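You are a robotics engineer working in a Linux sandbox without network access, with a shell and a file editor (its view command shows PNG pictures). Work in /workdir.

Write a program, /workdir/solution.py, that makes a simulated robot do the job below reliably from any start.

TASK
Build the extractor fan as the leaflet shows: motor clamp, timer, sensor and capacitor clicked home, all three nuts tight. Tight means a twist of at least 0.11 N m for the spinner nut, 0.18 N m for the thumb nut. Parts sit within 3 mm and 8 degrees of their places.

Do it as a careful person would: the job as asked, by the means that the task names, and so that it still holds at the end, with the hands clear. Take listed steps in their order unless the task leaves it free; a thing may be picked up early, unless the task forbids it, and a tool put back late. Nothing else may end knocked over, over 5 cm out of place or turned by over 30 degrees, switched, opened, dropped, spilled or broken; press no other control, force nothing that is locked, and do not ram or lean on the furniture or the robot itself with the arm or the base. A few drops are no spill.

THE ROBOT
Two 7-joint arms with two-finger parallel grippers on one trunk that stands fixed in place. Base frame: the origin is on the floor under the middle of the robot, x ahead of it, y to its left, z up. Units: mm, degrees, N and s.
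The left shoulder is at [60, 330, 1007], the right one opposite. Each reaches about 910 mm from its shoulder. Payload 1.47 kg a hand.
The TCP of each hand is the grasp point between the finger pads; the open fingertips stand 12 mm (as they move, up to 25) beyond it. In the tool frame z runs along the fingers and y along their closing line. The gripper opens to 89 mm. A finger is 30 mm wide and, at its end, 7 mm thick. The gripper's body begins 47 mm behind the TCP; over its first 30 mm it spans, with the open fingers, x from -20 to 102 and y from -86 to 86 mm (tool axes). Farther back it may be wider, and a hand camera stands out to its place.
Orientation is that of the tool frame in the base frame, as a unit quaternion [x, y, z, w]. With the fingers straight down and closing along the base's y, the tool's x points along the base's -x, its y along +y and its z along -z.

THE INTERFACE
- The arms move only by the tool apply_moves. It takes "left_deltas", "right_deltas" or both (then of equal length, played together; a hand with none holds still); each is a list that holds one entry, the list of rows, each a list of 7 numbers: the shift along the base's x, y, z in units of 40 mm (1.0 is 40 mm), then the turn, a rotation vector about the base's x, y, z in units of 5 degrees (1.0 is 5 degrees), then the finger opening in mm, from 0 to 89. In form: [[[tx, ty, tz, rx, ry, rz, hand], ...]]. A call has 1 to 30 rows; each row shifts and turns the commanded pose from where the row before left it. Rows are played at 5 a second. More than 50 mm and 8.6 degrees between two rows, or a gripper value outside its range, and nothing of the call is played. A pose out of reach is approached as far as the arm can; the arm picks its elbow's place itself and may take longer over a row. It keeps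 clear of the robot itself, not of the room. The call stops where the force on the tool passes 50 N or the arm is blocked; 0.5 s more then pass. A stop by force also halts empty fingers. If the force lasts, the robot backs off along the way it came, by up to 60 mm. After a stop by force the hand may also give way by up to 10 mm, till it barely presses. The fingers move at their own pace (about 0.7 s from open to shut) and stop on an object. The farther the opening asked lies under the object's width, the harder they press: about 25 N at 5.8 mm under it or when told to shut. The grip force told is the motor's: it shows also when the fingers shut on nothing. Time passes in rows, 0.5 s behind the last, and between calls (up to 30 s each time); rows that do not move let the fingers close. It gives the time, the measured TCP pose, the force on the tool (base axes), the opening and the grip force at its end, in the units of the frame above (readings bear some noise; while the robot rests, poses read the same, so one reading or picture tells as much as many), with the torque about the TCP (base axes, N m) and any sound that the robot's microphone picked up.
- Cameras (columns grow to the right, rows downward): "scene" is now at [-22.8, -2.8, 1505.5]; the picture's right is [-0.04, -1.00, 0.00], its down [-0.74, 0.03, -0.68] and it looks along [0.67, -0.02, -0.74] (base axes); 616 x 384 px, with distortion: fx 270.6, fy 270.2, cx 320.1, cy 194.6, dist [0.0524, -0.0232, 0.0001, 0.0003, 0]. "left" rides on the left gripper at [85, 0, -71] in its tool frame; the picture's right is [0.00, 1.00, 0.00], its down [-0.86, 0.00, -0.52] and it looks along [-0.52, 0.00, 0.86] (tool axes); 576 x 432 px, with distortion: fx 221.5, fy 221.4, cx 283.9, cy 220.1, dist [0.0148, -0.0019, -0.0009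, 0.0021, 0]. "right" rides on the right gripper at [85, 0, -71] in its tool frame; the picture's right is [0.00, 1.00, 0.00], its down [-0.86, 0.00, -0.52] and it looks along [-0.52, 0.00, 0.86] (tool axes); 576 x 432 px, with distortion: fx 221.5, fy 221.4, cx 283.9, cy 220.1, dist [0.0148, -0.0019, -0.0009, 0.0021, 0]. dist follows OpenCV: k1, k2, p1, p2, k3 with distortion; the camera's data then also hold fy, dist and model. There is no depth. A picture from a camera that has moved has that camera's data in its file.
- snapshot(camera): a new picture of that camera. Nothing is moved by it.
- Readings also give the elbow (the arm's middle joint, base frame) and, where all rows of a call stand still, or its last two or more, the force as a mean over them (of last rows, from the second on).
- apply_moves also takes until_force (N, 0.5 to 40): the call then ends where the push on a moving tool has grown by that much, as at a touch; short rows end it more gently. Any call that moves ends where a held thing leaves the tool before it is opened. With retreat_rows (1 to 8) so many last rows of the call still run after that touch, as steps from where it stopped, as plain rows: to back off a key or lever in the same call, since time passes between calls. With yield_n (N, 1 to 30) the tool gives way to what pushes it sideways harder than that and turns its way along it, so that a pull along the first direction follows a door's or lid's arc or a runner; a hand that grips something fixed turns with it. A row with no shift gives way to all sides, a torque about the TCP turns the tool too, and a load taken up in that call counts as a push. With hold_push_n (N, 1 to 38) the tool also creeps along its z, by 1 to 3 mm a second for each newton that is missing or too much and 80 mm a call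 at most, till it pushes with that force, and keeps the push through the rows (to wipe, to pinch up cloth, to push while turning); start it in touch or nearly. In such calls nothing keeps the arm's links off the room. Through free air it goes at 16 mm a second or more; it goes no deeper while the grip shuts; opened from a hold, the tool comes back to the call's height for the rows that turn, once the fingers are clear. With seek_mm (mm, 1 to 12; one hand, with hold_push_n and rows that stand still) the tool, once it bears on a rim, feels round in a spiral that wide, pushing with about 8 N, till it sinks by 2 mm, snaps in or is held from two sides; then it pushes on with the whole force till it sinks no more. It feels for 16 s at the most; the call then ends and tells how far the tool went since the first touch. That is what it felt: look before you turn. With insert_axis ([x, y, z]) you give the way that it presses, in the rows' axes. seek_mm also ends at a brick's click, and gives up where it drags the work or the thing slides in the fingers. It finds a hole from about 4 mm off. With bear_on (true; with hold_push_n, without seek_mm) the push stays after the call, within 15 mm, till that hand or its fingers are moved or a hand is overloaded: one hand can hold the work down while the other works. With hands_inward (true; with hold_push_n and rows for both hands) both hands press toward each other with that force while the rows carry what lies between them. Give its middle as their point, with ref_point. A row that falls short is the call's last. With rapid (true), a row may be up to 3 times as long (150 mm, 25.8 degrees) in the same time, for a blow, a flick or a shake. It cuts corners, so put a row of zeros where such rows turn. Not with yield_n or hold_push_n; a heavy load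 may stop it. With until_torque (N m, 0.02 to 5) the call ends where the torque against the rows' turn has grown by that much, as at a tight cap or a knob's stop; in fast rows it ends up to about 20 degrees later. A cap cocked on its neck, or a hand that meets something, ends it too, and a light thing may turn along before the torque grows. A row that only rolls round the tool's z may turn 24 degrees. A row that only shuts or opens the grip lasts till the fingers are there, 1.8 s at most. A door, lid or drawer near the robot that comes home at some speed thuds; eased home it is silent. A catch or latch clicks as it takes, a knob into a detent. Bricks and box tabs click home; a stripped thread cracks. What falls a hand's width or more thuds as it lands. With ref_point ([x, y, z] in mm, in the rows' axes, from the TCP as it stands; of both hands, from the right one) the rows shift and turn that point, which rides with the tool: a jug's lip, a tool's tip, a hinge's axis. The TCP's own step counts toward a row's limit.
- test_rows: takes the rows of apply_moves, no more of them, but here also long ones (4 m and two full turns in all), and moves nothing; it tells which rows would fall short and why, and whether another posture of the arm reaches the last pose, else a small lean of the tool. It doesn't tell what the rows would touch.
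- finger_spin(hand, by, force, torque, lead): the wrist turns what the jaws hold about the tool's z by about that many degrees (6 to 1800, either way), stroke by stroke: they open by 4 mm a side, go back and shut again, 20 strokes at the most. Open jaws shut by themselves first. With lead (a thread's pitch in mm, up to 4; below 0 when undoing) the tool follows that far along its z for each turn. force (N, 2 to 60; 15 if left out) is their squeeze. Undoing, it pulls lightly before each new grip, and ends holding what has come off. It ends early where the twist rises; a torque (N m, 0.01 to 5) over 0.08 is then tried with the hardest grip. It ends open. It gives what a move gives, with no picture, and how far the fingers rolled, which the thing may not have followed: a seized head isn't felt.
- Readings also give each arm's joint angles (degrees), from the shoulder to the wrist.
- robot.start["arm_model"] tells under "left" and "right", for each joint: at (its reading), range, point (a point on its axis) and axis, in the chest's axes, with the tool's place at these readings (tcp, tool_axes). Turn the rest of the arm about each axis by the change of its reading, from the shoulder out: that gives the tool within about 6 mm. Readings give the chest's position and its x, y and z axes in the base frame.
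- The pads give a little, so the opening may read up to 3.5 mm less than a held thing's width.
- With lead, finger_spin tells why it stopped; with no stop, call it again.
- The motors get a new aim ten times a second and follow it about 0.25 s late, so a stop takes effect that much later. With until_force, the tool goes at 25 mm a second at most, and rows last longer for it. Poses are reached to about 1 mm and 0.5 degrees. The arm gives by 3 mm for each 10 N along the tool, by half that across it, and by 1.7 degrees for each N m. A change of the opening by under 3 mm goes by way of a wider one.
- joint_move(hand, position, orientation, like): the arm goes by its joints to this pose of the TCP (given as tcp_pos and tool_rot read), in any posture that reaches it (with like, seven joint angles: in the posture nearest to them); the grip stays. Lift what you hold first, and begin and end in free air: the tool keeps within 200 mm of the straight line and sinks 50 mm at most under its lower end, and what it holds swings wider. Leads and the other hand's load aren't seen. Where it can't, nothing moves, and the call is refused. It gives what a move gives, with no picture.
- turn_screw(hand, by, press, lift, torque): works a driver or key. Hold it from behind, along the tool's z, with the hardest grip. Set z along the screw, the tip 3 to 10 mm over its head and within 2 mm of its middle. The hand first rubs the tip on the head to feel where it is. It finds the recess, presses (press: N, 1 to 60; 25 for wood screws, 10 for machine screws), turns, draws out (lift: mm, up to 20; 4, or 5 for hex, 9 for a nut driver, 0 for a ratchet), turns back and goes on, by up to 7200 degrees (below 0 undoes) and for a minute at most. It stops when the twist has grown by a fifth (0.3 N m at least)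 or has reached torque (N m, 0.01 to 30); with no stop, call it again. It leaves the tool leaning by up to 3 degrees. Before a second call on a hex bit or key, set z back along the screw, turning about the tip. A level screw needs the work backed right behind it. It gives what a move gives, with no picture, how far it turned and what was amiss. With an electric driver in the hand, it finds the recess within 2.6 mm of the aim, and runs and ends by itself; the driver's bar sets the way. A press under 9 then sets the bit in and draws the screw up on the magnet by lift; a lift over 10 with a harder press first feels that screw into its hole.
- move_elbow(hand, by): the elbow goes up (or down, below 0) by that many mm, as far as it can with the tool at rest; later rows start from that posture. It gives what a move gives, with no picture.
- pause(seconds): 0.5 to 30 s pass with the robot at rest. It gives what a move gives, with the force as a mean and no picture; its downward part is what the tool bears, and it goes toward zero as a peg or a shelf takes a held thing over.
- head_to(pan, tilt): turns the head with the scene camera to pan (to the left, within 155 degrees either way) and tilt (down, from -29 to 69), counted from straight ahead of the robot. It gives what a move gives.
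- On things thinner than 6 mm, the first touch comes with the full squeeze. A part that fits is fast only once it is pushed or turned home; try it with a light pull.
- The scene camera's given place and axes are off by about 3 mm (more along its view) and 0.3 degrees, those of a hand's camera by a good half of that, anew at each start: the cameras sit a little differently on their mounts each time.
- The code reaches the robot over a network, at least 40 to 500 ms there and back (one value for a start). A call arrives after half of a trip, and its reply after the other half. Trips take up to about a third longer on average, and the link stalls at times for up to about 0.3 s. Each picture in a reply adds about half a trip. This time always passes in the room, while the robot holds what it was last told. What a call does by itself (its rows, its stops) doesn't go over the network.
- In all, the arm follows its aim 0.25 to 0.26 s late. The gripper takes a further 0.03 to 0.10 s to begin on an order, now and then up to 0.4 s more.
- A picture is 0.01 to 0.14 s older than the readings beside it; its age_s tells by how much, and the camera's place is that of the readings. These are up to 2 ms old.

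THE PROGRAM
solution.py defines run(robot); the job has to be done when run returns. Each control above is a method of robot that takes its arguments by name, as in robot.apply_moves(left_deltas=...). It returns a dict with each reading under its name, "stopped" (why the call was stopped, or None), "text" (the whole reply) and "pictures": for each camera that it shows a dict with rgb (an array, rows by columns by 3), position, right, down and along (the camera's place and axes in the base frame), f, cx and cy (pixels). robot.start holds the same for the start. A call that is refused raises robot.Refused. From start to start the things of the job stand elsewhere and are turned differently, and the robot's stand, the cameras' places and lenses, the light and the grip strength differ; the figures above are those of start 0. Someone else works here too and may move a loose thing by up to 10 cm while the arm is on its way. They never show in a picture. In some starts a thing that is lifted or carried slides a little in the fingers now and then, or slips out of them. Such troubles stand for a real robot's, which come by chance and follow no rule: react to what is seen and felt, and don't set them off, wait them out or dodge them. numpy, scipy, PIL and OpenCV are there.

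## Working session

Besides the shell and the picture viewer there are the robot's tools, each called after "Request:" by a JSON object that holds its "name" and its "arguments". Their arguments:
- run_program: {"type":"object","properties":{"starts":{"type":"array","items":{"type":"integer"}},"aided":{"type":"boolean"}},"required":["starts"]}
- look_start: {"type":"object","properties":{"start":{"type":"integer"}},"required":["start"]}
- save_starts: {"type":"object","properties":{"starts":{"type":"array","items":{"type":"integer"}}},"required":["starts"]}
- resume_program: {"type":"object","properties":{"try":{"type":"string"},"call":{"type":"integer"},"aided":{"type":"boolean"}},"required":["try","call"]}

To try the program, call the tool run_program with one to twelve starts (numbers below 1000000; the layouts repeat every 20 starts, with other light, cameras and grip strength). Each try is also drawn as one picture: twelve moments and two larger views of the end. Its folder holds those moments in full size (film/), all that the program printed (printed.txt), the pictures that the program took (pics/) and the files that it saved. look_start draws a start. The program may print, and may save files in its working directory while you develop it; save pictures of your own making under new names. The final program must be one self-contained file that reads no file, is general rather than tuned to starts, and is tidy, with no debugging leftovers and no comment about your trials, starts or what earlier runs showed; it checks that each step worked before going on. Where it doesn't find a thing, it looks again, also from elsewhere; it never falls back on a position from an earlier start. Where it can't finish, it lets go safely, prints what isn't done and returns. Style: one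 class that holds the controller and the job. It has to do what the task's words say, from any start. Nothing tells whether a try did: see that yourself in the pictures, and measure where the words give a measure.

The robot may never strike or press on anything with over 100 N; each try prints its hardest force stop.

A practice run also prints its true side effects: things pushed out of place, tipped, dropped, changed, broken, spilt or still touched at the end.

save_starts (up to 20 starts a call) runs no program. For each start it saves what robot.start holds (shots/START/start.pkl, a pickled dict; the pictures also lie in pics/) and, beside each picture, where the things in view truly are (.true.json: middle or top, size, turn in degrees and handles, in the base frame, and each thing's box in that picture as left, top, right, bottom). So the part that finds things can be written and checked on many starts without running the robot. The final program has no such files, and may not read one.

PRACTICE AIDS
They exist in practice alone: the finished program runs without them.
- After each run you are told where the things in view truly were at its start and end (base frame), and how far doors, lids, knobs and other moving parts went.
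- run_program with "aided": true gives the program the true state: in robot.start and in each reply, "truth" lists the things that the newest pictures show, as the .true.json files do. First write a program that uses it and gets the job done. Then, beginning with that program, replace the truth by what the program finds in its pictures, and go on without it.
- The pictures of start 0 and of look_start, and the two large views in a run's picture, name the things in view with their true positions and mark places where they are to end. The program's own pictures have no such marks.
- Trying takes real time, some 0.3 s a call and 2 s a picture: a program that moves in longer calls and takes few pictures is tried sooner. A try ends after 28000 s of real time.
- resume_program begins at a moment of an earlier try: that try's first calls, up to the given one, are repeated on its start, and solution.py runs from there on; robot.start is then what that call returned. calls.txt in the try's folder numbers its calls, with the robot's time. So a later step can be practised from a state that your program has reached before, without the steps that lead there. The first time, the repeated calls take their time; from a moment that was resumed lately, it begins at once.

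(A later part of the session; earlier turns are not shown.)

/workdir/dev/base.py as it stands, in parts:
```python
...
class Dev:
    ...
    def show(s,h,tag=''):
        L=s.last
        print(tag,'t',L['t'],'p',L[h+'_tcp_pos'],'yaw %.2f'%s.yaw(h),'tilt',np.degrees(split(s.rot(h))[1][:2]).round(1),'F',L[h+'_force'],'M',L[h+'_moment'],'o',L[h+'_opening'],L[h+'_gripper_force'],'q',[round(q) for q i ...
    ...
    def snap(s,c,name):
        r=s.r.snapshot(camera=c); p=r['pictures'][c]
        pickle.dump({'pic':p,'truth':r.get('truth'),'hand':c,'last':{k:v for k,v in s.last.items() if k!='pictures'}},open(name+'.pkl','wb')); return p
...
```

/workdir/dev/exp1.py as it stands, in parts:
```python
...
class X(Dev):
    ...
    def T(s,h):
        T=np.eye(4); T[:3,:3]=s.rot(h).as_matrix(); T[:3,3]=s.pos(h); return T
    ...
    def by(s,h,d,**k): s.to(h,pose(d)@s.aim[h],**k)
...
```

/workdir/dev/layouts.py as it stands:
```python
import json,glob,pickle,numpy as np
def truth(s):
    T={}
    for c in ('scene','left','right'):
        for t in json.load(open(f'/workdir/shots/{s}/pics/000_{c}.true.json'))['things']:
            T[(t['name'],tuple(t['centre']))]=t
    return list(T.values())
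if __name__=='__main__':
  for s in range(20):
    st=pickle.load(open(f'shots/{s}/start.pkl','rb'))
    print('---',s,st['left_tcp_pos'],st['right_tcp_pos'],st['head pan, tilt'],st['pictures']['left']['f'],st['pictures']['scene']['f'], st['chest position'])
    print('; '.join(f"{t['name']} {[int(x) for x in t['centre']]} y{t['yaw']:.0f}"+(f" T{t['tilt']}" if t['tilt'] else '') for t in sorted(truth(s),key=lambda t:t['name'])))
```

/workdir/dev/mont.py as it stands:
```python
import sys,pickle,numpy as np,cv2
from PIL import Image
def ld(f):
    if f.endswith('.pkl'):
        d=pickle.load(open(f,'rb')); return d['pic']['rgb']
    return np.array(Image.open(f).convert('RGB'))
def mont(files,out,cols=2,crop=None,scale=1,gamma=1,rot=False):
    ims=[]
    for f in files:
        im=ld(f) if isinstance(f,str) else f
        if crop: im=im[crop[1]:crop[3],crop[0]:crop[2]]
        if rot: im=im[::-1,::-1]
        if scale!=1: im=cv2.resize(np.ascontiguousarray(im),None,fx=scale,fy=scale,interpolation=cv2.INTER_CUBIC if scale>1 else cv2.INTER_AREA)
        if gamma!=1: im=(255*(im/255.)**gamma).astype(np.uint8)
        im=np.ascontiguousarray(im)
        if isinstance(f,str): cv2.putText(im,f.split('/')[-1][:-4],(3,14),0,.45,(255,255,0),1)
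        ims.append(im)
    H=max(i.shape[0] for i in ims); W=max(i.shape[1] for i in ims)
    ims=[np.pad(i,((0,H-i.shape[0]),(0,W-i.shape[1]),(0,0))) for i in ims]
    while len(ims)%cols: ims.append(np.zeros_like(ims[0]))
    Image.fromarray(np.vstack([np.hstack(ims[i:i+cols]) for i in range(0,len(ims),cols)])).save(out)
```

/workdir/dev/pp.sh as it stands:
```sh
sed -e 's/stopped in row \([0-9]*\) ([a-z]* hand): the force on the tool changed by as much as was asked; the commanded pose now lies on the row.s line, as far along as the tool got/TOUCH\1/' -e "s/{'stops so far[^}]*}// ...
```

View /workdir/start0/pics/000_scene.png

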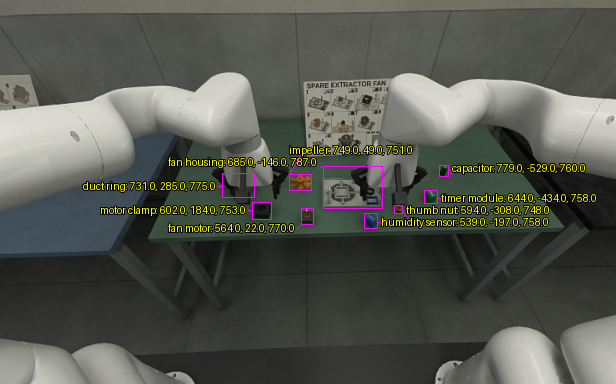

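```bash
cd /workdir; python3 dev/layouts.py | cut -c1-700; ls runs/005_start2 runs/005_start2/pics | head -100; tail -5 runs/005_start2/calls.txt
```

```text
--- 0 [441.4, 139.3, 1017.1] [428.3, -175.6, 1016.3] [-2.0, 47.5] 221.5 270.6 [-0.1, 0.2, 1007.0]
capacitor [779, -529, 760] y155; duct ring [731, 285, 775] y-156; fan grille [811, -381, 751] y92; fan housing [685, -146, 787] y-92; fan motor [564, 22, 770] y174; humidity sensor [539, -197, 758] y43; impeller [749, 49, 751] y121; motor clamp [602, 184, 753] y175; spinner nut [730, 139, 748] y78; thumb nut [594, -308, 748] y-153; thumb nut [694, -335, 748] y65; timer module [644, -434, 758] y10
--- 1 [470.4, 137.3, 1059.6] [372.2, -275.2, 1100.8] [-15.9, 50.8] 221.5 286.0 [-0.1, -0.0, 1007.1]
capacitor [460, -356, 760] y175; duct ring [551, 192, 775] y145; fan grille [689, -429, 751] y-37; fan housing [652, -156, 787] y-4; fan motor [486, -101, 770] y-99; humidity sensor [560, -639, 758] y61; impeller [501, 12, 751] y79; motor clamp [631, 57, 753] y130; spinner nut [442, 114, 748] y8; thumb nut [521, -344, 748] y-130; thumb nut [496, -610, 748] y-84; timer module [442, -488, 758] y95
--- 2 [423.0, 187.5, 1013.0] [412.4, -210.3, 1024.6] [-7.3, 51.4] 221.5 275.1 [0.0, -0.0, 1007.0]
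capacitor [634, -500, 760] y55; duct ring [704, 316, 775] y-166; fan grille [747, -359, 751] y88; fan housing [597, -96, 787] y-82; fan motor [466, 268, 770] y4; humidity sensor [714, -583, 758] y-154; impeller [677, 109, 751] y-101; motor clamp [509, 88, 753] y-68; spinner nut [564, 221, 748] y-133; thumb nut [776, -155, 748] y93; thumb nut [516, -405, 748] y-29; timer module [546, -345, 758] y-72
--- 3 [371.5, 123.7, 1102.6] [399.4, -233.5, 1043.9] [-6.5, 47.4] 221.5 321.8 [0.1, -0.1, 1007.0]
capacitor [814, -498, 760] y-127; duct ring [696, 337, 775] y-66; fan grille [607, -404, 751] y106; fan housing [631, -143, 787] y85; fan motor [499, 25, 770] y20; humidity sensor [522, -529, 758] y-136; impeller [741, 112, 751] y131; motor clamp [574, 346, 753] y-100; spinner nut [591, 19, 748] y-107; thumb nut [516, -234, 748] y83; thumb nut [730, -310, 748] y12; timer module [846, -385, 758] y38
--- 4 [363.8, 286.4, 1115.9] [380.6, -91.4, 1063.7] [8.8, 48.9] 221.5 288.7 [-0.0, -0.0, 1006.9]
capacitor [483, -182, 760] y-166; duct ring [599, 420, 775] y-173; fan grille [671, -247, 751] y-67; fan housing [657, -18, 787] y165; fan motor [584, 127, 770] y-92; humidity sensor [468, -73, 758] y-133; impeller [694, 194, 751] y64; motor clamp [533, 249, 753] y-110; spinner nut [849, 251, 748] y133; thumb nut [521, -318, 748] y109; thumb nut [521, -236, 748] y180; timer module [459, 43, 758] y56
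--- 5 [449.2, 111.4, 1051.0] [401.2, -230.2, 1060.2] [-9.3, 48.5] 221.5 243.2 [-0.0, 0.1, 1007.1]
capacitor [475, -201, 760] y-115; duct ring [700, 267, 775] y-42; fan grille [492, -424, 751] y167; fan housing [667, -162, 787] y1; fan motor [468, -35, 770] y-2; humidity sensor [653, -379, 758] y24; impeller [698, 81, 751] y-113; motor clamp [565, 172, 753] y154; spinner nut [587, 284, 748] y121; thumb nut [663, -274, 748] y116; thumb nut [791, -317, 748] y118; timer module [854, -467, 758] y13
--- 6 [390.3, 31.8, 1078.0] [434.8, -368.4, 1042.2] [-15.8, 50.9] 221.5 291.0 [-0.1, -0.1, 1007.0]
capacitor [519, -374, 760] y153; duct ring [524, 71, 775] y99; fan grille [693, -317, 751] y-19; fan housing [647, -129, 787] y-2; fan motor [702, 250, 770] y32; humidity sensor [444, -549, 758] y-175; impeller [694, 90, 751] y43; motor clamp [489, 202, 753] y-124; spinner nut [466, -172, 748] y113; thumb nut [515, -504, 748] y2; thumb nut [601, -464, 748] y87; timer module [518, -276, 758] y-49
--- 7 [368.4, 132.5, 1078.3] [408.7, -217.4, 1093.8] [-7.5, 49.4] 221.5 299.8 [-0.0, 0.1, 1007.1]
capacitor [553, -349, 760] y-15; duct ring [693, 202, 775] y-83; fan grille [701, -411, 751] y-163; fan housing [674, -198, 787] y-176; fan motor [516, 168, 770] y-56; humidity sensor [455, -426, 758] y108; impeller [533, -12, 751] y-45; motor clamp [470, -198, 753] y-130; spinner nut [440, 70, 748] y-90; thumb nut [516, -290, 748] y23; thumb nut [536, -477, 748] y-108; timer module [452, -321, 758] y142
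--- 8 [399.5, 233.5, 1090.8] [453.5, -92.0, 1026.8] [-3.9, 48.7] 221.5 269.2 [0.1, 0.1, 1007.2]
capacitor [568, -228, 760] y-69; duct ring [731, 407, 775] y2; fan grille [762, -257, 751] y-21; fan housing [603, 10, 787] y35; fan motor [575, 244, 770] y160; humidity sensor [808, -393, 758] y38; impeller [666, 222, 751] y2; motor clamp [542, 369, 753] y99; spinner nut [501, 190, 748] y-82; thumb nut [589, -433, 748] y170; thumb nut [507, -201, 748] y179; timer module [822, -80, 758] y132
--- 9 [440.2, 142.3, 1026.4] [437.6, -234.9, 1100.4] [-6.0, 48.6] 221.5 275.8 [-0.1, -0.2, 1006.9]
capacitor [551, -451, 760] y-119; duct ring [683, 186, 775] y26; fan grille [744, -458, 751] y52; fan housing [640, -187, 787] y9; fan motor [678, 61, 770] y167; humidity sensor [611, -366, 758] y-20; impeller [524, 33, 751] y-6; motor clamp [600, 339, 753] y-139; spinner nut [631, -58, 748] y56; thumb nut [553, -331, 748] y-127; thumb nut [527, -389, 748] y163; timer module [679, -24, 758] y-85
--- 10 [361.4, 150.6, 1116.1] [447.2, -119.0, 1038.8] [-0.5, 46.4] 221.5 244.3 [0.0, 0.0, 1007.0]
capacitor [517, -363, 760] y-114; duct ring [926, 258, 775] y107; fan grille [762, -301, 751] y85; fan housing [670, -72, 787] y-80; fan motor [822, 77, 770] y19; humidity sensor [574, -272, 758] y-123; impeller [600, 127, 751] y173; motor clamp [621, 421, 753] y20; spinner nut [606, 252, 748] y39; thumb nut [654, -395, 748] y-167; thumb nut [576, -362, 748] y142; timer module [495, -97, 758] y-46
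--- 11 [439.7, 143.8, 1048.0] [425.4, -182.3, 1028.7] [-1.7, 50.8] 221.5 316.3 [0.0, 0.0, 1007.1]
capacitor [436, -376, 760] y145; duct ring [710, 278, 775] y-138; fan grille [695, -404, 751] y17; fan housing [647, -156, 787] y117; fan motor [458, -248, 770] y40; humidity sensor [474, -100, 758] y149; impeller [724, 41, 751] y-172; motor clamp [484, 79, 753] y136; spinner nut [467, 155, 748] y-39; thumb nut [527, -477, 748] y-90; thumb nut [856, -469, 748] y26; timer module [567, -365, 758] y138
--- 12 [370.4, 127.3, 1098.0] [411.9, -210.9, 1050.0] [3.0, 49.4] 221.5 319.3 [-0.3, -0.2, 1006.9]
capacitor [651, -497, 760] y84; duct ring [643, 280, 775] y24; fan grille [816, -458, 751] y-12; fan housing [620, -142, 787] y-172; fan motor [581, 78, 770] y131; humidity sensor [707, -398, 758] y-175; impeller [687, 65, 751] y-76; motor clamp [528, 237, 753] y0; spinner nut [493, 17, 748] y-161; thumb nut [635, -614, 748] y-67; thumb nut [708, -311, 748] y-5; timer module [567, -361, 758] y93
--- 13 [435.8, 156.0, 1068.7] [423.8, -186.3, 1013.4] [-4.6, 52.3] 221.5 299.3 [0.1, 0.0, 1006.9]
capacitor [465, -150, 760] y-66; duct ring [667, 331, 775] y88; fan grille [693, -250, 751] y67; fan housing [497, 13, 787] y100; fan motor [738, 44, 770] y-75; humidity sensor [784, -502, 758] y-134; impeller [666, -80, 751] y70; motor clamp [474, 194, 753] y-116; spinner nut [624, 59, 748] y82; thumb nut [650, -406, 748] y-10; thumb nut [521, -389, 748] y-29; timer module [457, -308, 758] y-126
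--- 14 [485.1, 92.3, 1019.2] [366.2, -283.1, 1075.8] [-7.6, 50.7] 221.5 258.6 [0.0, 0.1, 1006.9]
capacitor [560, -478, 760] y-78; duct ring [673, 92, 775] y-39; fan grille [703, -351, 751] y55; fan housing [661, -121, 787] y-83; fan motor [675, 235, 770] y-69; humidity sensor [547, -379, 758] y52; impeller [466, -25, 751] y-166; motor clamp [469, 230, 753] y87; spinner nut [557, 139, 748] y123; thumb nut [452, -149, 748] y-2; thumb nut [482, -242, 748] y-121; timer module [527, -572, 758] y-102
--- 15 [356.7, 161.6, 1092.6] [375.2, -112.1, 1094.6] [-10.0, 52.1] 221.5 249.7 [-0.0, -0.0, 1006.9]
capacitor [527, -492, 760] y-17; duct ring [758, 295, 775] y-106; fan grille [690, -297, 751] y-152; fan housing [649, -25, 787] y90; fan motor [482, -273, 770] y2; humidity sensor [501, -363, 758] y115; impeller [480, -59, 751] y31; motor clamp [481, 252, 753] y74; spinner nut [769, 180, 748] y-43; thumb nut [631, -424, 748] y176; thumb nut [734, -177, 748] y35; timer module [493, -167, 758] y-86
--- 16 [372.2, 122.0, 1113.8] [339.5, -194.9, 1119.5] [-9.1, 49.2] 221.5 319.8 [0.1, -0.0, 1007.0]
capacitor [661, -498, 760] y-89; duct ring [656, 217, 775] y-63; fan grille [622, -378, 751] y-97; fan housing [626, -149, 787] y-169; fan motor [464, -11, 770] y-8; humidity sensor [483, -579, 758] y-81; impeller [672, 13, 751] y8; motor clamp [559, 48, 753] y-91; spinner nut [476, 224, 748] y24; thumb nut [541, -516, 748] y34; thumb nut [493, -374, 748] y94; timer module [443, -290, 758] y-31
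--- 17 [410.2, 213.8, 1079.2] [352.8, -170.2, 1103.2] [-10.4, 50.3] 221.5 305.1 [-0.1, 0.1, 1007.0]
capacitor [698, -335, 760] y-62; duct ring [710, 127, 775] y-33; fan grille [507, -401, 751] y-94; fan housing [624, -97, 787] y-86; fan motor [502, 162, 770] y-81; humidity sensor [545, -292, 758] y162; impeller [478, -25, 751] y99; motor clamp [518, 81, 753] y-107; spinner nut [507, 277, 748] y-17; thumb nut [484, -177, 748] y38; thumb nut [617, -449, 748] y12; timer module [759, -105, 758] y-161
--- 18 [372.2, 121.7, 1080.7] [406.0, -283.8, 1120.1] [-7.3, 49.5] 221.5 246.0 [-0.0, 0.0, 1007.1]
capacitor [464, -419, 760] y134; duct ring [713, 271, 775] y5; fan grille [653, -308, 751] y-94; fan housing [585, -106, 787] y-17; fan motor [542, 302, 770] y86; humidity sensor [763, -362, 758] y-162; impeller [673, 140, 751] y-162; motor clamp [528, 196, 753] y72; spinner nut [756, -12, 748] y81; thumb nut [515, -350, 748] y171; thumb nut [452, -517, 748] y-22; timer module [727, -465, 758] y-26
--- 19 [432.7, 164.7, 1031.7] [430.3, -170.3, 1041.2] [-10.0, 48.4] 221.5 262.2 [0.0, 0.1, 1007.1]
capacitor [480, -78, 760] y16; duct ring [754, 300, 775] y94; fan grille [653, -334, 751] y-76; fan housing [702, -110, 787] y-78; fan motor [643, 101, 770] y6; humidity sensor [552, -162, 758] y12; impeller [748, 138, 751] y-19; motor clamp [546, 26, 753] y-155; spinner nut [537, 357, 748] y-64; thumb nut [506, -441, 748] y86; thumb nut [534, -263, 748] y-152; timer module [539, -570, 758] y142
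runs/005_start2:
calls.txt
capacitor_0.pkl
capacitor_1.pkl
capacitor_2.pkl
capacitor_2b.pkl
capacitor_3.pkl
fan motor_0.pkl
fan motor_1.pkl
fan motor_2.pkl
fan motor_2b.pkl
fan motor_3.pkl
film
film.png
humidity sensor_0.pkl
humidity sensor_1.pkl
humidity sensor_2.pkl
humidity sensor_3.pkl
impeller_0.pkl
impeller_1.pkl
impeller_2.pkl
impeller_2b.pkl
impeller_3.pkl
motor clamp_0.pkl
motor clamp_1.pkl
motor clamp_2.pkl
motor clamp_3.pkl
pics
printed.txt
scene.pkl
solution.py
spinner nut_0.pkl
spinner nut_1.pkl
spinner nut_2.pkl
timer module_0.pkl
timer module_1.pkl
timer module_2.pkl
timer module_2b.pkl
timer module_3.pkl

runs/005_start2/pics:
000_left.json
000_left.png
000_right.json
000_right.png
000_scene.json
000_scene.png
004_scene.json
004_scene.png
005_scene.json
005_scene.png
009_left.json
009_left.png
013_left.json
013_left.png
019_left.json
019_left.png
024_left.json
024_left.png
029_left.json
029_left.png
039_left.json
039_left.png
044_left.json
044_left.png
048_left.json
048_left.png
054_left.json
054_left.png
064_left.json
064_left.png
070_right.json
070_right.png
074_right.json
074_right.png
080_right.json
080_right.png
085_right.json
085_right.png
089_right.json
089_right.png
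099_right.json
099_right.png
104_right.json
104_right.png
107_right.json
107_right.png
113_right.json
113_right.png
123_right.json
123_right.png
127_right.json
127_right.png
131_right.json
131_right.png
137_right.json
137_right.png
141_right.json
141_right.png
145_right.json
165 250.1 s apply_moves
166 252.5 s apply_moves
167 252.7 s snapshot
168 254.2 s apply_moves
169 255.9 s apply_moves
```

```bash
cd /workdir; sh dev/pp.sh runs/005_start2/printed.txt | cut -c1-230
```

```text
 fit fan motor [ 1.04 -0.33 0. 0. 0. 0.12] n 183 good 0.49
at fan motor t 13.3 p [465.9, 268.9, 776.3] yaw 93.97 tilt [0.2 0. ] F [-0.2, 0.2, -0.1] M [-0.03, 0.0, -0.01] o 64.0 0.1 {}
 err [-1.16 1.16 -0.09]
shut t 15.0 p [465.9, 269.0, 776.4] yaw 93.97 tilt [ 0.2 -0.1] F [-0.5, -0.5, -0.5] M [0.02, -0.01, 0.01] o 39.9 28.0 {}
 fit fan motor [ 0.23 0.03 0. 0. 0. -0.69] n 145 good 0.60
 rel [ 1.46 -1.25 36.4 ]
up t 17.2 p [467.4, 265.6, 907.7] yaw 93.89 tilt [0.2 0. ] F [-0.8, -0.2, -1.9] M [0.0, 0.01, 0.02] o 39.9 27.2 {}
 fit fan housing [0.2 0.83 0. 0. 0. 0.31] n 1042 good 0.59
 fit fan motor [-0.02 0.42 -2. 0.92 0.63 -0.12] n 150 good 0.42
 fit fan motor [-0.17 -2.2 0. 0. 0. 3.35] n 151 good 0.44
ins (2, 0) t 26.3 p [593.0, -61.2, 791.1] yaw 99.01 tilt [-0.2 -0. ] F [-0.6, -0.3, -2.0] M [0.04, 0.01, 0.02] o 39.9 27.6 stop TOUCH6 {}
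 above seat 10.71 err [-0.45 0.15 0. ]
 fit fan housing [ 0.14 0.11 0. 0. 0. -0.03] n 1092 good 0.66
ins (0, 1.2) t 31.9 p [591.0, -60.3, 782.5] yaw 98.92 tilt [-0.2 -0. ] F [0.1, -1.4, -0.8] M [-0.04, -0.04, -0.01] o 39.9 27.8 stop TOUCH11 {}
 above seat 2.11 err [-0.6 -0.04 0. ]
 fit fan housing [-1.31 -0.11 0. 0. 0. 0.5 ] n 1089 good 0.68
ins (0, 0) t 37.6 p [590.9, -60.6, 782.5] yaw 99.41 tilt [-0.2 -0. ] F [0.8, 0.0, -2.1] M [-0.01, 0.0, 0.01] o 39.9 28.2 stop TOUCH11 {}
 above seat 2.11 err [-0.1 -0.36 0. ]
push 10 t 39.7 p [591.1, -60.8, 782.4] yaw 99.24 tilt [ 0.1 -0.1] F [-4.3, 4.3, 7.8] M [0.21, 0.09, -0.08] o 39.9 28.2 {}
 above seat 2.0
push 20 t 41.7 p [591.4, -60.8, 782.3] yaw 99.17 tilt [ 0. -0.2] F [-8.7, 7.7, 18.0] M [0.26, 0.29, -0.15] o 39.9 27.9 {}
 above seat 1.91
push 30 t 43.8 p [592.2, -62.0, 780.1] yaw 99.08 tilt [-0.1 -0.2] F [-13.4, 10.7, 28.6] M [0.26, 0.43, -0.18] o 39.9 28.5 {}
 above seat -0.29
left t 47.9 p [591.4, -60.7, 859.8] yaw 99.08 tilt [-0.1 -0.2] F [0.2, -0.5, -0.1] M [0.0, -0.01, 0.01] o 53.4 0.0 {}
 truth [('fan housing', [597.0, -95.0, 787.0], -81.0, 0, [740.0, 834.0]), ('fan motor', [592.0, -62.0, 776.0], 9.0, 0, [746.0, 806.0])]
 fit motor clamp [0.58 0.89 0. 0. 0. 0.21] n 192 good 1.00
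at motor clamp t 56.4 p [510.1, 87.8, 756.3] yaw 111.76 tilt [-0.2 -0. ] F [0.2, 0.8, 2.4] M [0.01, 0.08, -0.04] o 78.9 0.4 stop TOUCH4 {}
 err [0.06 0. 0. ]
shut t 57.9 p [509.8, 85.1, 762.2] yaw 112.17 tilt [-0.2 -0. ] F [-3.7, 0.6, 12.6] M [0.04, 0.14, 0.03] o 54.5 28.3 {}
 fit motor clamp [ 0.33 -0.38 0. 0. 0. -0.11] n 114 good 1.00
 rel [-2.14 -0.88 22.19]
up t 60.1 p [508.1, 88.0, 885.5] yaw 112.17 tilt [0. 0.] F [-0.2, -0.1, -0.9] M [-0.02, -0.03, 0.02] o 54.5 27.9 {}
 fit fan housing [0.38 0.13 0. 0. 0. 0.06] n 974 good 0.60
 fit motor clamp [-0.77 -0.07 0.01 -0.43 -0.38 0.38] n 110 good 1.00
 fit motor clamp [-0.81 0.02 0. 0. 0. 0.11] n 111 good 1.00
ins (0, 0) t 70.6 p [592.4, -64.3, 768.2] yaw 98.60 tilt [-0.2 -0.3] F [-0.4, 0.1, 1.2] M [-0.09, 0.02, 0.01] o 54.5 27.4 stop TOUCH18 {'heard': 'snap'}
 above seat 2.0 err [ 0.28 -0.44 0. ]
push 10 t 72.6 p [592.4, -64.3, 768.2] yaw 98.60 tilt [-0.2 -0.3] F [-4.5, 1.7, 8.9] M [0.07, 0.16, 0.02] o 54.5 27.9 {}
 above seat 2.0
push 20 t 74.7 p [592.5, -64.3, 768.2] yaw 98.60 tilt [-0.2 -0.3] F [-10.3, 7.7, 19.8] M [0.16, 0.29, 0.0] o 54.5 27.8 {}
 above seat 2.0
push 30 t 76.7 p [592.5, -64.4, 767.9] yaw 98.51 tilt [-0.1 -0.2] F [-14.2, 9.4, 29.9] M [0.18, 0.55, -0.03] o 55.3 28.0 {}
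 above seat 1.7
left t 80.5 p [592.6, -64.2, 848.3] yaw 98.51 tilt [-0.3 -0.2] F [-0.8, -0.3, 0.0] M [0.01, 0.01, 0.02] o 68.1 0.1 {}
 truth [('fan housing', [597.0, -95.0, 787.0], -81.0, 0, [740.0, 834.0]), ('motor clamp', [592.0, -61.0, 759.0], -81.0, 0, [746.0, 772.0])]
 fit timer module [-1.3 0.63 0. 0. 0. 0.69] n 112 good 0.88
at timer module t 91.7 p [545.4, -342.8, 780.2] yaw -71.45 tilt [ 0.2 -0.1] F [0.0, -0.9, 0.0] M [-0.01, -0.01, -0.02] o 49.9 0.2 {}
 err [-0.79 0.77 -1.65]
shut t 93.3 p [545.2, -342.8, 780.3] yaw -71.45 tilt [ 0.2 -0.1] F [0.3, 0.4, 0.5] M [-0.02, 0.01, -0.02] o 26.1 28.0 {}
 fit timer module [-0.01 0.07 0. 0. 0. -0.41] n 55 good 0.73
 rel [-1.14 0.64 40.3 ]
up t 95.5 p [545.8, -344.2, 911.4] yaw -71.45 tilt [ 0.2 -0.1] F [-0.3, -0.1, -1.0] M [0.01, -0.02, 0.0] o 26.1 27.8 {}
 fit fan housing [-2.03 -0.55 0. 0. 0. -0.2 ] n 553 good 0.64
 fit timer module [ 2.54 0.02 -0.56 -0.51 0.38 0.51] n 34 good 0.65
 fit timer module [2.17 0.03 0. 0. 0. 0.64] n 34 good 0.59
ins (2, 0) t 106.5 p [657.3, -161.5, 798.4] yaw 99.01 tilt [0.2 0. ] F [-0.3, 0.0, 0.8] M [-0.02, 0.01, 0.01] o 26.1 27.8 stop TOUCH3 {}
 above seat 14.1 err [ 0.77 -0.99 0. ]
 fit fan housing [ 0.11 -0.09 0. 0. 0. -0.01] n 574 good 0.69
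ins (0, 1.2) t 110.4 p [655.0, -159.4, 798.1] yaw 99.01 tilt [0.2 0. ] F [-0.1, 0.1, 0.1] M [-0.01, -0.01, 0.02] o 26.1 28.0 stop TOUCH5 {}
 above seat 13.8 err [0.56 0.05 0. ]
 fit fan housing [-0.29 -0.08 0. 0. 0. 0.21] n 574 good 0.71
ins (0, 0) t 114.2 p [654.8, -159.9, 798.1] yaw 99.01 tilt [0.2 0. ] F [0.8, -0.2, 0.1] M [0.02, 0.04, 0.02] o 26.1 27.2 stop TOUCH5 {}
 above seat 13.8 err [0.23 0.26 0. ]
push 10 t 116.3 p [655.8, -159.1, 797.7] yaw 99.08 tilt [ 0.2 -0.1] F [-2.4, -1.6, 10.8] M [0.05, 0.14, -0.02] o 26.1 27.9 {}
 above seat 13.4
push 20 t 118.3 p [656.0, -158.8, 797.7] yaw 98.92 tilt [ 0.3 -0.2] F [-6.8, -2.8, 19.7] M [0.07, 0.3, -0.07] o 26.1 28.1 {}
 above seat 13.4
push 30 t 120.4 p [656.1, -158.7, 797.3] yaw 98.76 tilt [ 0.3 -0.4] F [-11.2, -4.7, 29.6] M [0.02, 0.35, -0.14] o 26.1 27.8 {}
 above seat 13.0
left t 123.9 p [656.8, -161.0, 877.5] yaw 99.41 tilt [-0.2 0.1] F [-0.1, 0.6, 0.6] M [0.04, 0.02, 0.01] o 38.0 0.0 {}
 truth [('fan housing', [597.0, -95.0, 787.0], -81.0, 0, [740.0, 834.0]), ('timer module', [654.0, -162.0, 769.0], 99.0, 24, [746.0, 792.0])]
 fit humidity sensor [-1.12 -1.23 0. 0. 0. -0.67] n 122 good 0.89
at humidity sensor t 132.7 p [715.4, -580.4, 762.9] yaw -154.46 tilt [0.1 0. ] F [-1.3, -0.2, 1.7] M [-0.15, -0.11, -0.02] o 49.8 0.1 {}
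 err [ 0.93 1. -18.95]
shut t 134.4 p [715.6, -580.7, 765.3] yaw -154.46 tilt [-0.1 -0.1] F [2.1, 0.6, 2.7] M [0.01, 0.01, 0.0] o 26.0 27.6 {}
 fit humidity sensor [-1.09 0.01 0. 0. 0. -0.72] n 35 good 0.49
 rel [-0.27 0.1 25.3 ]
up t 136.5 p [713.8, -580.2, 893.7] yaw -154.46 tilt [ 0. -0.1] F [0.1, -0.4, -0.7] M [0.04, 0.01, -0.01] o 26.0 28.2 {}
 fit fan housing [1.38 0.61 0. 0. 0. 0.15] n 672 good 0.57
 fit humidity sensor [-1.45 0. 1.19 -0.3 -0.5 0.23] n 36 good 0.58
 fit humidity sensor [0.48 0. 0. 0. 0. 0.6 ] n 36 good 0.50
ins (0, 0) t 145.0 p [562.9, -173.0, 783.1] yaw -79.86 tilt [-0.2 -0. ] F [-3.3, -1.2, 5.7] M [0.06, 0.1, 0.05] o 26.0 28.0 stop TOUCH3 {}
 above seat 13.8 err [-0.67 1.55 0. ]
push 10 t 147.1 p [562.9, -173.0, 783.0] yaw -79.77 tilt [-0.1 -0.1] F [-5.7, -1.4, 11.0] M [0.01, 0.14, 0.02] o 26.0 27.8 {}
 above seat 13.7
push 20 t 149.1 p [563.0, -172.9, 782.9] yaw -79.77 tilt [-0.2 -0. ] F [-9.8, -5.5, 20.6] M [-0.12, 0.24, 0.01] o 26.0 28.3 {}
 above seat 13.6
push 30 t 151.2 p [563.1, -172.9, 782.9] yaw -79.77 tilt [-0.2 -0. ] F [-13.3, -6.9, 29.4] M [-0.09, 0.3, 0.05] o 26.0 27.7 {}
 above seat 13.6
left t 154.7 p [564.5, -175.8, 870.5] yaw -80.02 tilt [-0.1 -0.2] F [-0.3, -0.1, 0.1] M [0.02, -0.01, 0.01] o 38.1 0.0 {}
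 truth [('fan housing', [597.0, -95.0, 787.0], -81.0, 0, [740.0, 834.0]), ('humidity sensor', [564.0, -175.0, 765.0], -81.0, 0, [747.0, 783.0])]
 fit capacitor [1.12 0.82 0. 0. 0. 0. ] n 137 good 0.98
at capacitor t 162.4 p [634.3, -498.6, 770.3] yaw -79.86 tilt [-0.1 -0.1] F [0.7, 0.0, -0.1] M [-0.01, 0.01, -0.01] o 45.9 0.1 {}
 err [ 3.300e-01 1.000e-02 -1.266e+01]
shut t 164.1 p [634.2, -498.7, 770.2] yaw -79.86 tilt [-0.1 -0.1] F [-0.4, 0.1, -0.1] M [0.02, -0.01, 0.02] o 22.1 27.8 {}
 fit capacitor [ 0.46 -0.71 0. 0. 0. 0. ] n 46 good 0.89
 rel [-0. 0.58 30.2 ]
up t 166.5 p [634.9, -498.7, 899.6] yaw -80.02 tilt [-0.1 -0.1] F [0.5, 0.3, 0.5] M [-0.03, 0.0, -0.02] o 22.1 28.3 {}
 fit fan housing [-0.82 -0.59 0. 0. 0. -0.02] n 589 good 0.64
 fit capacitor [-1.43 0.32 0.56 -0.32 -0.6 0. ] n 30 good 0.50
 fit capacitor [-2.4 -0.09 0. 0. 0. -0. ] n 28 good 0.50
ins (2, 0) t 175.6 p [611.1, -166.2, 786.2] yaw -170.60 tilt [-0.2 -0. ] F [-1.2, -0.7, -0.4] M [-0.01, -0.02, 0.01] o 21.8 27.9 stop TOUCH6 
 above seat 12.0 err [0.68 0.03 0. ]
 fit fan housing [-0.07 0.31 0. 0. 0. -0.01] n 650 good 0.70
ins (0, 1.2) t 180.0 p [610.3, -166.4, 785.9] yaw -170.60 tilt [-0.3 -0. ] F [-0.8, -2.1, 0.3] M [-0.01, -0.01, 0.04] o 21.8 27.9 stop TOUCH6 
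 above seat 11.7 err [ 1.6 -1.49 0. ]
 fit fan housing [ 0.23 -0.13 0. 0. 0. 0. ] n 664 good 0.70
ins (0, 0) t 184.8 p [609.7, -167.5, 783.0] yaw -170.60 tilt [-0.1 -0. ] F [-0.1, 0.5, 0.2] M [0.0, 0.01, 0.0] o 21.8 28.1 stop TOUCH8 
 above seat 8.8 err [ 1.09 -1.14 0. ]
push 10 t 186.8 p [609.8, -167.5, 783.0] yaw -170.48 tilt [-0.1 -0. ] F [-3.8, -3.3, 10.3] M [0.02, 0.13, 0.04] o 21.8 27.8 
 above seat 8.8
push 20 t 188.9 p [609.9, -167.4, 782.9] yaw -170.48 tilt [-0.1 -0. ] F [-9.9, -4.9, 21.0] M [0.0, 0.26, 0.09] o 21.8 27.6 
 above seat 8.7
push 30 t 190.9 p [609.9, -167.4, 782.9] yaw -170.36 tilt [-0.1 -0. ] F [-12.9, -7.9, 30.6] M [-0.02, 0.39, 0.12] o 21.8 28.0 
 above seat 8.7
left t 194.2 p [609.9, -167.3, 866.3] yaw -170.82 tilt [-0.1 -0. ] F [0.0, -0.5, 0.1] M [0.0, 0.03, 0.02] o 33.5 0.0 
 truth [('fan housing', [597.0, -95.0, 787.0], -81.0, 0, [740.0, 834.0]), ('capacitor', [609.0, -168.0, 767.0], -24.0, 0, [747.0, 787.0])]
 fit impeller [ 0.08 0.95 0. 0. 0. -0.05] n 388 good 0.79
at impeller t 205.2 p [678.0, 108.0, 771.8] yaw 79.13 tilt [0. 0.2] F [-0.1, -0.1, 1.2] M [0.0, -0.02, 0.0] o 53.9 0.0 stop TOUCH4 
 err [ 0.08 -0.74 0. ]
shut t 207.3 p [677.9, 107.6, 773.9] yaw 78.88 tilt [-0. -0.3] F [1.2, -0.2, 3.6] M [0.02, 0.02, -0.01] o 30.4 27.4 
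 fit impeller [ 0.56 1.56 0. 0. 0. -0.3 ] n 336 good 0.76
 rel [-0.54 -1.16 33.91]
up t 209.7 p [677.1, 106.3, 901.0] yaw 78.88 tilt [-0. -0.2] F [0.2, -0.8, -0.3] M [0.03, 0.0, -0.03] o 30.4 27.3 
 fit fan housing [ 1.22 1.08 0. 0. 0. -0.01] n 732 good 0.79
 fit impeller [ 0.83 -0.2 0.1 0.05 -0.31 -0.37] n 334 good 0.63
 fit impeller [ 0.65 -0.25 0. 0. 0. -0.28] n 338 good 0.62
ins (2, 0) t 217.4 p [592.9, -64.0, 838.6] yaw 99.24 tilt [ 0.2 -0.1] F [-0.6, 0.1, 0.1] M [0.04, 0.01, -0.01] o 30.4 27.1 stop TOUCH5 
 above seat 30.7 err [-0.93 -1.9 0. ]
 fit fan housing [-0.28 0.3 0. 0. 0. 0.01] n 711 good 0.81
ins (0, 1.2) t 225.5 p [591.7, -62.4, 808.0] yaw 99.24 tilt [ 0. -0.3] F [1.3, -0.2, 2.8] M [0.01, -0.01, -0.03] o 30.4 27.2 
 above seat 0.1 err [-0.38 -1.82 1.1 ]
 fit fan housing [-0.04 -0.08 0. 0. 0. 0.02] n 729 good 0.77
ins (0, 0) t 232.1 p [591.6, -63.3, 828.7] yaw 99.24 tilt [ 0.2 -0.1] F [-0.4, 0.5, 1.3] M [0.09, 0.02, -0.01] o 30.4 27.2 stop TOUCH11 
 above seat 20.8 err [-0.38 -1.54 0. ]
left t 235.2 p [589.9, -62.8, 929.5] yaw 99.24 tilt [ 0.2 -0.1] F [0.6, 1.1, -0.5] M [-0.01, 0.02, 0.0] o 42.0 0.0 
 truth [('fan housing', [597.0, -95.0, 787.0], -81.0, 0, [740.0, 834.0]), ('impeller', [591.0, -61.0, 785.0], -85.0, 0, [774.0, 796.0])]
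 fit spinner nut [-0.41 1.36 0. 0. 0. 0. ] n 76 good 0.96
at spinner nut t 242.7 p [564.4, 218.3, 767.0] yaw 92.11 tilt [ 0.1 -0.2] F [0.3, 1.3, -0.3] M [0.01, 0.03, 0.03] o 50.3 0.1 
 err [-0.87 -2.07 -0.85]
shut t 244.3 p [564.3, 218.3, 766.9] yaw 92.11 tilt [ 0.1 -0.2] F [0.5, -0.6, -0.4] M [0.04, -0.02, -0.02] o 25.2 28.0 
 fit spinner nut [-0.65 1.07 0. 0. 0. 0. ] n 36 good 0.56
 rel [-1.7 -2.15 26.91]
up t 246.5 p [562.1, 218.1, 897.8] yaw 92.11 tilt [ 0.1 -0.2] F [-0.3, 0.3, 0.8] M [0.0, 0.01, 0.02] o 25.2 27.7 
 fit fan housing [ 0.43 -0.13 0. 0. 0. -0.1 ] n 772 good 0.75
 fit spinner nut [ 0.68 -2.04 -2.1 0.76 -0.23 -0. ] n 35 good 0.97
 fit spinner nut [ 1.83 -0.01 0. 0. 0. 0. ] n 36 good 0.67
ins (0, 0) t 255.9 p [592.1, -66.3, 832.7] yaw 143.89 tilt [0.3 0.1] F [0.3, 0.5, -0.1] M [-0.01, 0.04, 0.01] o 25.2 28.0 stop TOUCH5 
 above seat 9.8 err [-1.2 -2.03 0. ]
CALLS done
```

```bash
cd /workdir; cat > dev/run2.py <<'EOF'
def tr(d,names,c='scene'):
    for t in d.r.snapshot(camera=c)['truth']:
        if t['name'] in names: print('   truth',t)
def run(robot):
    d=X(robot); h='left'; d.open[h]=0; d.show(h,'start')
    d.by(h,[0,0,4]); d.show(h,'up'); d.aim[h]=d.T(h)
    d.by(h,[0,3,0],still=1); d.show(h,'side'); d.snap(h,'a0')
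    d.by(h,[0,0,-12],step=1.5,until_force=3); d.show(h,'touch'); 
    d.by(h,[0,0,0],still=2,hold_push_n=8,seek_mm=4); d.show(h,'seek'); print(d.last['text']); d.snap(h,'a1'); tr(d,['spinner nut','fan housing','impeller'],h)
    for i in range(3):
        d.last=robot.finger_spin(hand=h,by=720,force=15,torque=0.14,lead=1.0); d.show(h,'spin'); print(d.last['text']); d.snap(h,'a2%d'%i); tr(d,['spinner nut','fan housing','impeller'],h)
EOF
cat dev/base.py dev/vis.py dev/exp1.py dev/run2.py > solution.py
```

```text
(no output)
```

Request:
{"name": "resume_program", "arguments": {"try": "005_start2", "call": 169, "aided": true}}

```text
start 2: the program ran to its end; ended at 430 s after 16 calls; force stops 1, the hardest at 50 N; side effects: none; picture: runs/006_start2/film.png
truly, at the start (base frame, mm): fan housing middle [597.0, -96.0, 787.0], turned -82.0 degrees; fan motor middle [466.0, 268.0, 770.0], turned 4.0 degrees; impeller middle [677.0, 109.0, 751.0], turned -101.0 degrees; duct ring middle [704.0, 316.0, 775.0], turned -166.0 degrees; fan grille middle [747.0, -359.0, 751.0], turned 88.0 degrees; motor clamp middle [509.0, 88.0, 753.0], turned -68.0 degrees; timer module middle [546.0, -345.0, 758.0], turned -72.0 degrees; humidity sensor middle [714.0, -583.0, 758.0], turned -154.0 degrees; capacitor middle [634.0, -500.0, 760.0], turned 55.0 degrees; spinner nut middle [564.0, 221.0, 748.0], turned -133.0 degrees; thumb nut middle [776.0, -155.0, 748.0], turned 93.0 degrees; thumb nut middle [516.0, -405.0, 748.0], turned -29.0 degrees
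truly, at the end (base frame, mm): fan housing middle [593.0, -95.0, 787.0], turned -80.0 degrees; impeller middle [588.0, -62.0, 785.0], turned -86.0 degrees; duct ring middle [704.0, 316.0, 775.0], turned -166.0 degrees; fan grille middle [747.0, -359.0, 751.0], turned 88.0 degrees; motor clamp middle [588.0, -61.0, 760.0], turned -79.0 degrees; timer module middle [652.0, -161.0, 769.0], turned 100.0 degrees; humidity sensor middle [561.0, -176.0, 765.0], turned -80.0 degrees; spinner nut middle [588.0, -61.0, 804.0], turned -82.0 degrees; thumb nut middle [777.0, -155.0, 748.0], turned 94.0 degrees; thumb nut middle [516.0, -405.0, 748.0], turned -29.0 degrees; fan leaflet middle [937.0, -5.0, 873.0], turned -98.0 degrees
5, -477.2, 1002.4]
right_tool_rot: [0.705, 0.709, 0.002, 0.001]
right_force: [0.0, 0.5, 0.4]
right_mean force: [-0.28, -0.27, 0.02]
right_moment: [0.0, 0.0, -0.02]
right_opening: 34.2
right_gripper_force: 0.0
right_joint angles: [57.2, -75.1, -50.0, 135.7, -49.8, 104.3, -66.6]
right_elbow: [-54.4, -584.3, 1115.7]
chest position: [0.0, -0.0, 1007.0]
chest axes: [[1.0, 0.0, 0.0], [0.0, 1.0, 0.0], [0.0, 0.0, 1.0]]
head pan, tilt: [-7.3, 51.4]
stops so far: 1, the hardest at 50 N
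fingers rolled: 720.0
strokes: 6
   truth {'name': 'fan housing', 'centre': [594.0, -95.0, 787.0], 'size': [216.0, 148.0, 94.0], 'yaw': -80.0, 'tilt': 0, 'foot_top_z': [740.0, 834.0]}
   truth {'name': 'impeller', 'centre': [587.0, -61.0, 785.0], 'size': [88.0, 84.0, 22.0], 'yaw': -84.0, 'tilt': 0, 'foot_top_z': [774.0, 796.0]}
   truth {'name': 'spinner nut', 'centre': [588.0, -61.0, 806.0], 'size': [26.0, 26.0, 16.0], 'yaw': -82.0, 'tilt': 0, 'foot_top_z': [798.0, 814.0]}
spin t 429.2 p [587.8, -62.8, 825.7] yaw 141.93 tilt [ 1.3 -0.4] F [0.1, 0.5, 0.7] M [0.01, 0.02, 0.0] o 37.9 0.0 q [33, 46, 7, 73, -7, 61, 2] stop None {'stops so far': '1, the hardest at 50 N', 'fingers rolled': 720.0, 'strokes': 6}
t: 429.2
left_tcp_pos: [587.8, -62.8, 825.7]
left_tool_rot: [0.945, -0.326, 0.0, -0.012]
left_force: [0.1, 0.5, 0.7]
left_mean force: [0.01, 0.19, 0.21]
left_moment: [0.01, 0.02, 0.0]
left_opening: 37.9
left_gripper_force: 0.0
left_joint angles: [32.7, 46.1, 6.6, 73.4, -6.9, 61.3, 2.5]
left_elbow: [265.0, 190.7, 1171.6]
right_tcp_pos: [331.5, -477.2, 1002.3]
right_tool_rot: [0.705, 0.709, 0.002, 0.001]
right_force: [-0.5, 0.4, 0.3]
right_mean force: [0.09, -0.12, 0.13]
right_moment: [-0.04, 0.01, -0.02]
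right_opening: 34.2
right_gripper_force: 0.0
right_joint angles: [57.2, -75.0, -50.0, 135.7, -49.8, 104.2, -66.7]
right_elbow: [-52.7, -582.6, 1113.7]
chest position: [0.0, -0.0, 1007.0]
chest axes: [[1.0, 0.0, 0.0], [0.0, 1.0, 0.0], [0.0, 0.0, 1.0]]
head pan, tilt: [-7.3, 51.4]
stops so far: 1, the hardest at 50 N
fingers rolled: 720.0
strokes: 6
   truth {'name': 'fan housing', 'centre': [593.0, -95.0, 787.0], 'size': [216.0, 148.0, 94.0], 'yaw': -80.0, 'tilt': 0, 'foot_top_z': [740.0, 834.0]}
   truth {'name': 'impeller', 'centre': [588.0, -62.0, 785.0], 'size': [88.0, 84.0, 22.0], 'yaw': -86.0, 'tilt': 0, 'foot_top_z': [774.0, 796.0]}
   truth {'name': 'spinner nut', 'centre': [588.0, -61.0, 804.0], 'size': [26.0, 26.0, 16.0], 'yaw': -82.0, 'tilt': 0, 'foot_top_z': [796.0, 812.0]}
```

```bash
cd /workdir; grep -v -E '^(left_|right_|chest|head|t:|stops)' runs/006_start2/printed.txt | cut -c1-420; python3 -c "
import sys; sys.path.insert(0,'dev')
from mont import *
mont(['runs/006_start2/%s.pkl'%n for n in ('a0','a1','a20','a22')],'dev/t.png',2,(170,170,400,380),3,.7)"
```

```text
start t 258.1 p [592.2, -66.1, 831.3] yaw 143.89 tilt [ 0.1 -0.1] F [0.5, 0.8, 0.5] M [0.0, 0.03, -0.02] o 25.5 27.7 q [40, 46, -5, 72, 4, 62, -2] stop stopped in row 5 (left hand): the force on the tool changed by as much as was asked; the commanded pose now lies on the row's line, as far along as the tool got {'stops so far': '1, the hardest at 50 N', 'arm_model': {'left': {'at': [38.56, -17.48, -15.19, 126.54, -4.
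up t 258.9 p [592.1, -66.0, 835.6] yaw 143.89 tilt [ 0.1 -0.1] F [0.4, 0.7, -0.2] M [-0.01, -0.01, 0.02] o 25.5 27.5 q [40, 46, -5, 72, 4, 62, -2] stop None {'stops so far': '1, the hardest at 50 N'}
side t 260.0 p [591.7, -62.7, 835.6] yaw 143.89 tilt [ 0.1 -0.1] F [-0.6, -0.3, 0.2] M [0.0, 0.01, 0.02] o 25.5 28.3 q [40, 46, -5, 73, 4, 62, -2] stop None {'stops so far': '1, the hardest at 50 N'}
touch t 262.4 p [593.0, -62.9, 827.5] yaw 143.89 tilt [ 0.1 -0.1] F [0.5, -1.2, 1.4] M [0.01, 0.0, -0.01] o 25.5 28.1 q [40, 46, -5, 72, 4, 61, -2] stop stopped in row 8 (left hand): the force on the tool changed by as much as was asked; the commanded pose now lies on the row's line, as far along as the tool got {'stops so far': '1, the hardest at 50 N'}
seek t 279.7 p [588.3, -60.8, 827.4] yaw 143.64 tilt [-0.8 -0.1] F [-0.9, -5.2, 9.7] M [-0.18, 0.26, -0.07] o 25.5 27.8 q [39, 45, -4, 75, 4, 60, -2] stop None {'the left tool went since the first touch': [-4.9, 2.2, 0.4], 'stops so far': '1, the hardest at 50 N'}
left joints allow a turn about the tool's z of: [190.0, -200.0]
the left tool went since the first touch: [-4.9, 2.2, 0.4]
   truth {'name': 'fan housing', 'centre': [594.0, -96.0, 787.0], 'size': [216.0, 148.0, 94.0], 'yaw': -81.0, 'tilt': 0, 'foot_top_z': [740.0, 834.0]}
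   truth {'name': 'impeller', 'centre': [587.0, -61.0, 786.0], 'size': [88.0, 84.0, 22.0], 'yaw': -85.0, 'tilt': 3, 'foot_top_z': [772.0, 800.0]}
   truth {'name': 'spinner nut', 'centre': [586.0, -60.0, 811.0], 'size': [26.0, 26.0, 16.0], 'yaw': -81.0, 'tilt': 3, 'foot_top_z': [802.0, 820.0]}
spin t 329.2 p [587.6, -61.2, 825.4] yaw 143.02 tilt [ 0.8 -0.1] F [0.2, -0.1, -0.8] M [0.0, 0.02, 0.0] o 37.9 0.1 q [34, 46, 4, 74, -4, 61, 2] stop None {'stops so far': '1, the hardest at 50 N', 'fingers rolled': 720.0, 'strokes': 6}
fingers rolled: 720.0
strokes: 6
   truth {'name': 'fan housing', 'centre': [594.0, -95.0, 787.0], 'size': [216.0, 148.0, 94.0], 'yaw': -81.0, 'tilt': 0, 'foot_top_z': [740.0, 834.0]}
   truth {'name': 'impeller', 'centre': [588.0, -61.0, 785.0], 'size': [88.0, 84.0, 22.0], 'yaw': -85.0, 'tilt': 0, 'foot_top_z': [774.0, 796.0]}
   truth {'name': 'spinner nut', 'centre': [588.0, -61.0, 808.0], 'size': [26.0, 26.0, 16.0], 'yaw': -82.0, 'tilt': 0, 'foot_top_z': [800.0, 816.0]}
spin t 378.2 p [587.4, -62.4, 825.0] yaw 142.44 tilt [ 1.3 -0.6] F [0.2, -0.2, 0.2] M [0.01, 0.0, -0.01] o 37.9 0.2 q [33, 46, 6, 74, -6, 61, 3] stop None {'stops so far': '1, the hardest at 50 N', 'fingers rolled': 720.0, 'strokes': 6}
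fingers rolled: 720.0
strokes: 6
   truth {'name': 'fan housing', 'centre': [594.0, -95.0, 787.0], 'size': [216.0, 148.0, 94.0], 'yaw': -80.0, 'tilt': 0, 'foot_top_z': [740.0, 834.0]}
   truth {'name': 'impeller', 'centre': [587.0, -61.0, 785.0], 'size': [88.0, 84.0, 22.0], 'yaw': -84.0, 'tilt': 0, 'foot_top_z': [774.0, 796.0]}
   truth {'name': 'spinner nut', 'centre': [588.0, -61.0, 806.0], 'size': [26.0, 26.0, 16.0], 'yaw': -82.0, 'tilt': 0, 'foot_top_z': [798.0, 814.0]}
spin t 429.2 p [587.8, -62.8, 825.7] yaw 141.93 tilt [ 1.3 -0.4] F [0.1, 0.5, 0.7] M [0.01, 0.02, 0.0] o 37.9 0.0 q [33, 46, 7, 73, -7, 61, 2] stop None {'stops so far': '1, the hardest at 50 N', 'fingers rolled': 720.0, 'strokes': 6}
fingers rolled: 720.0
strokes: 6
   truth {'name': 'fan housing', 'centre': [593.0, -95.0, 787.0], 'size': [216.0, 148.0, 94.0], 'yaw': -80.0, 'tilt': 0, 'foot_top_z': [740.0, 834.0]}
   truth {'name': 'impeller', 'centre': [588.0, -62.0, 785.0], 'size': [88.0, 84.0, 22.0], 'yaw': -86.0, 'tilt': 0, 'foot_top_z': [774.0, 796.0]}
   truth {'name': 'spinner nut', 'centre': [588.0, -61.0, 804.0], 'size': [26.0, 26.0, 16.0], 'yaw': -82.0, 'tilt': 0, 'foot_top_z': [796.0, 812.0]}
```

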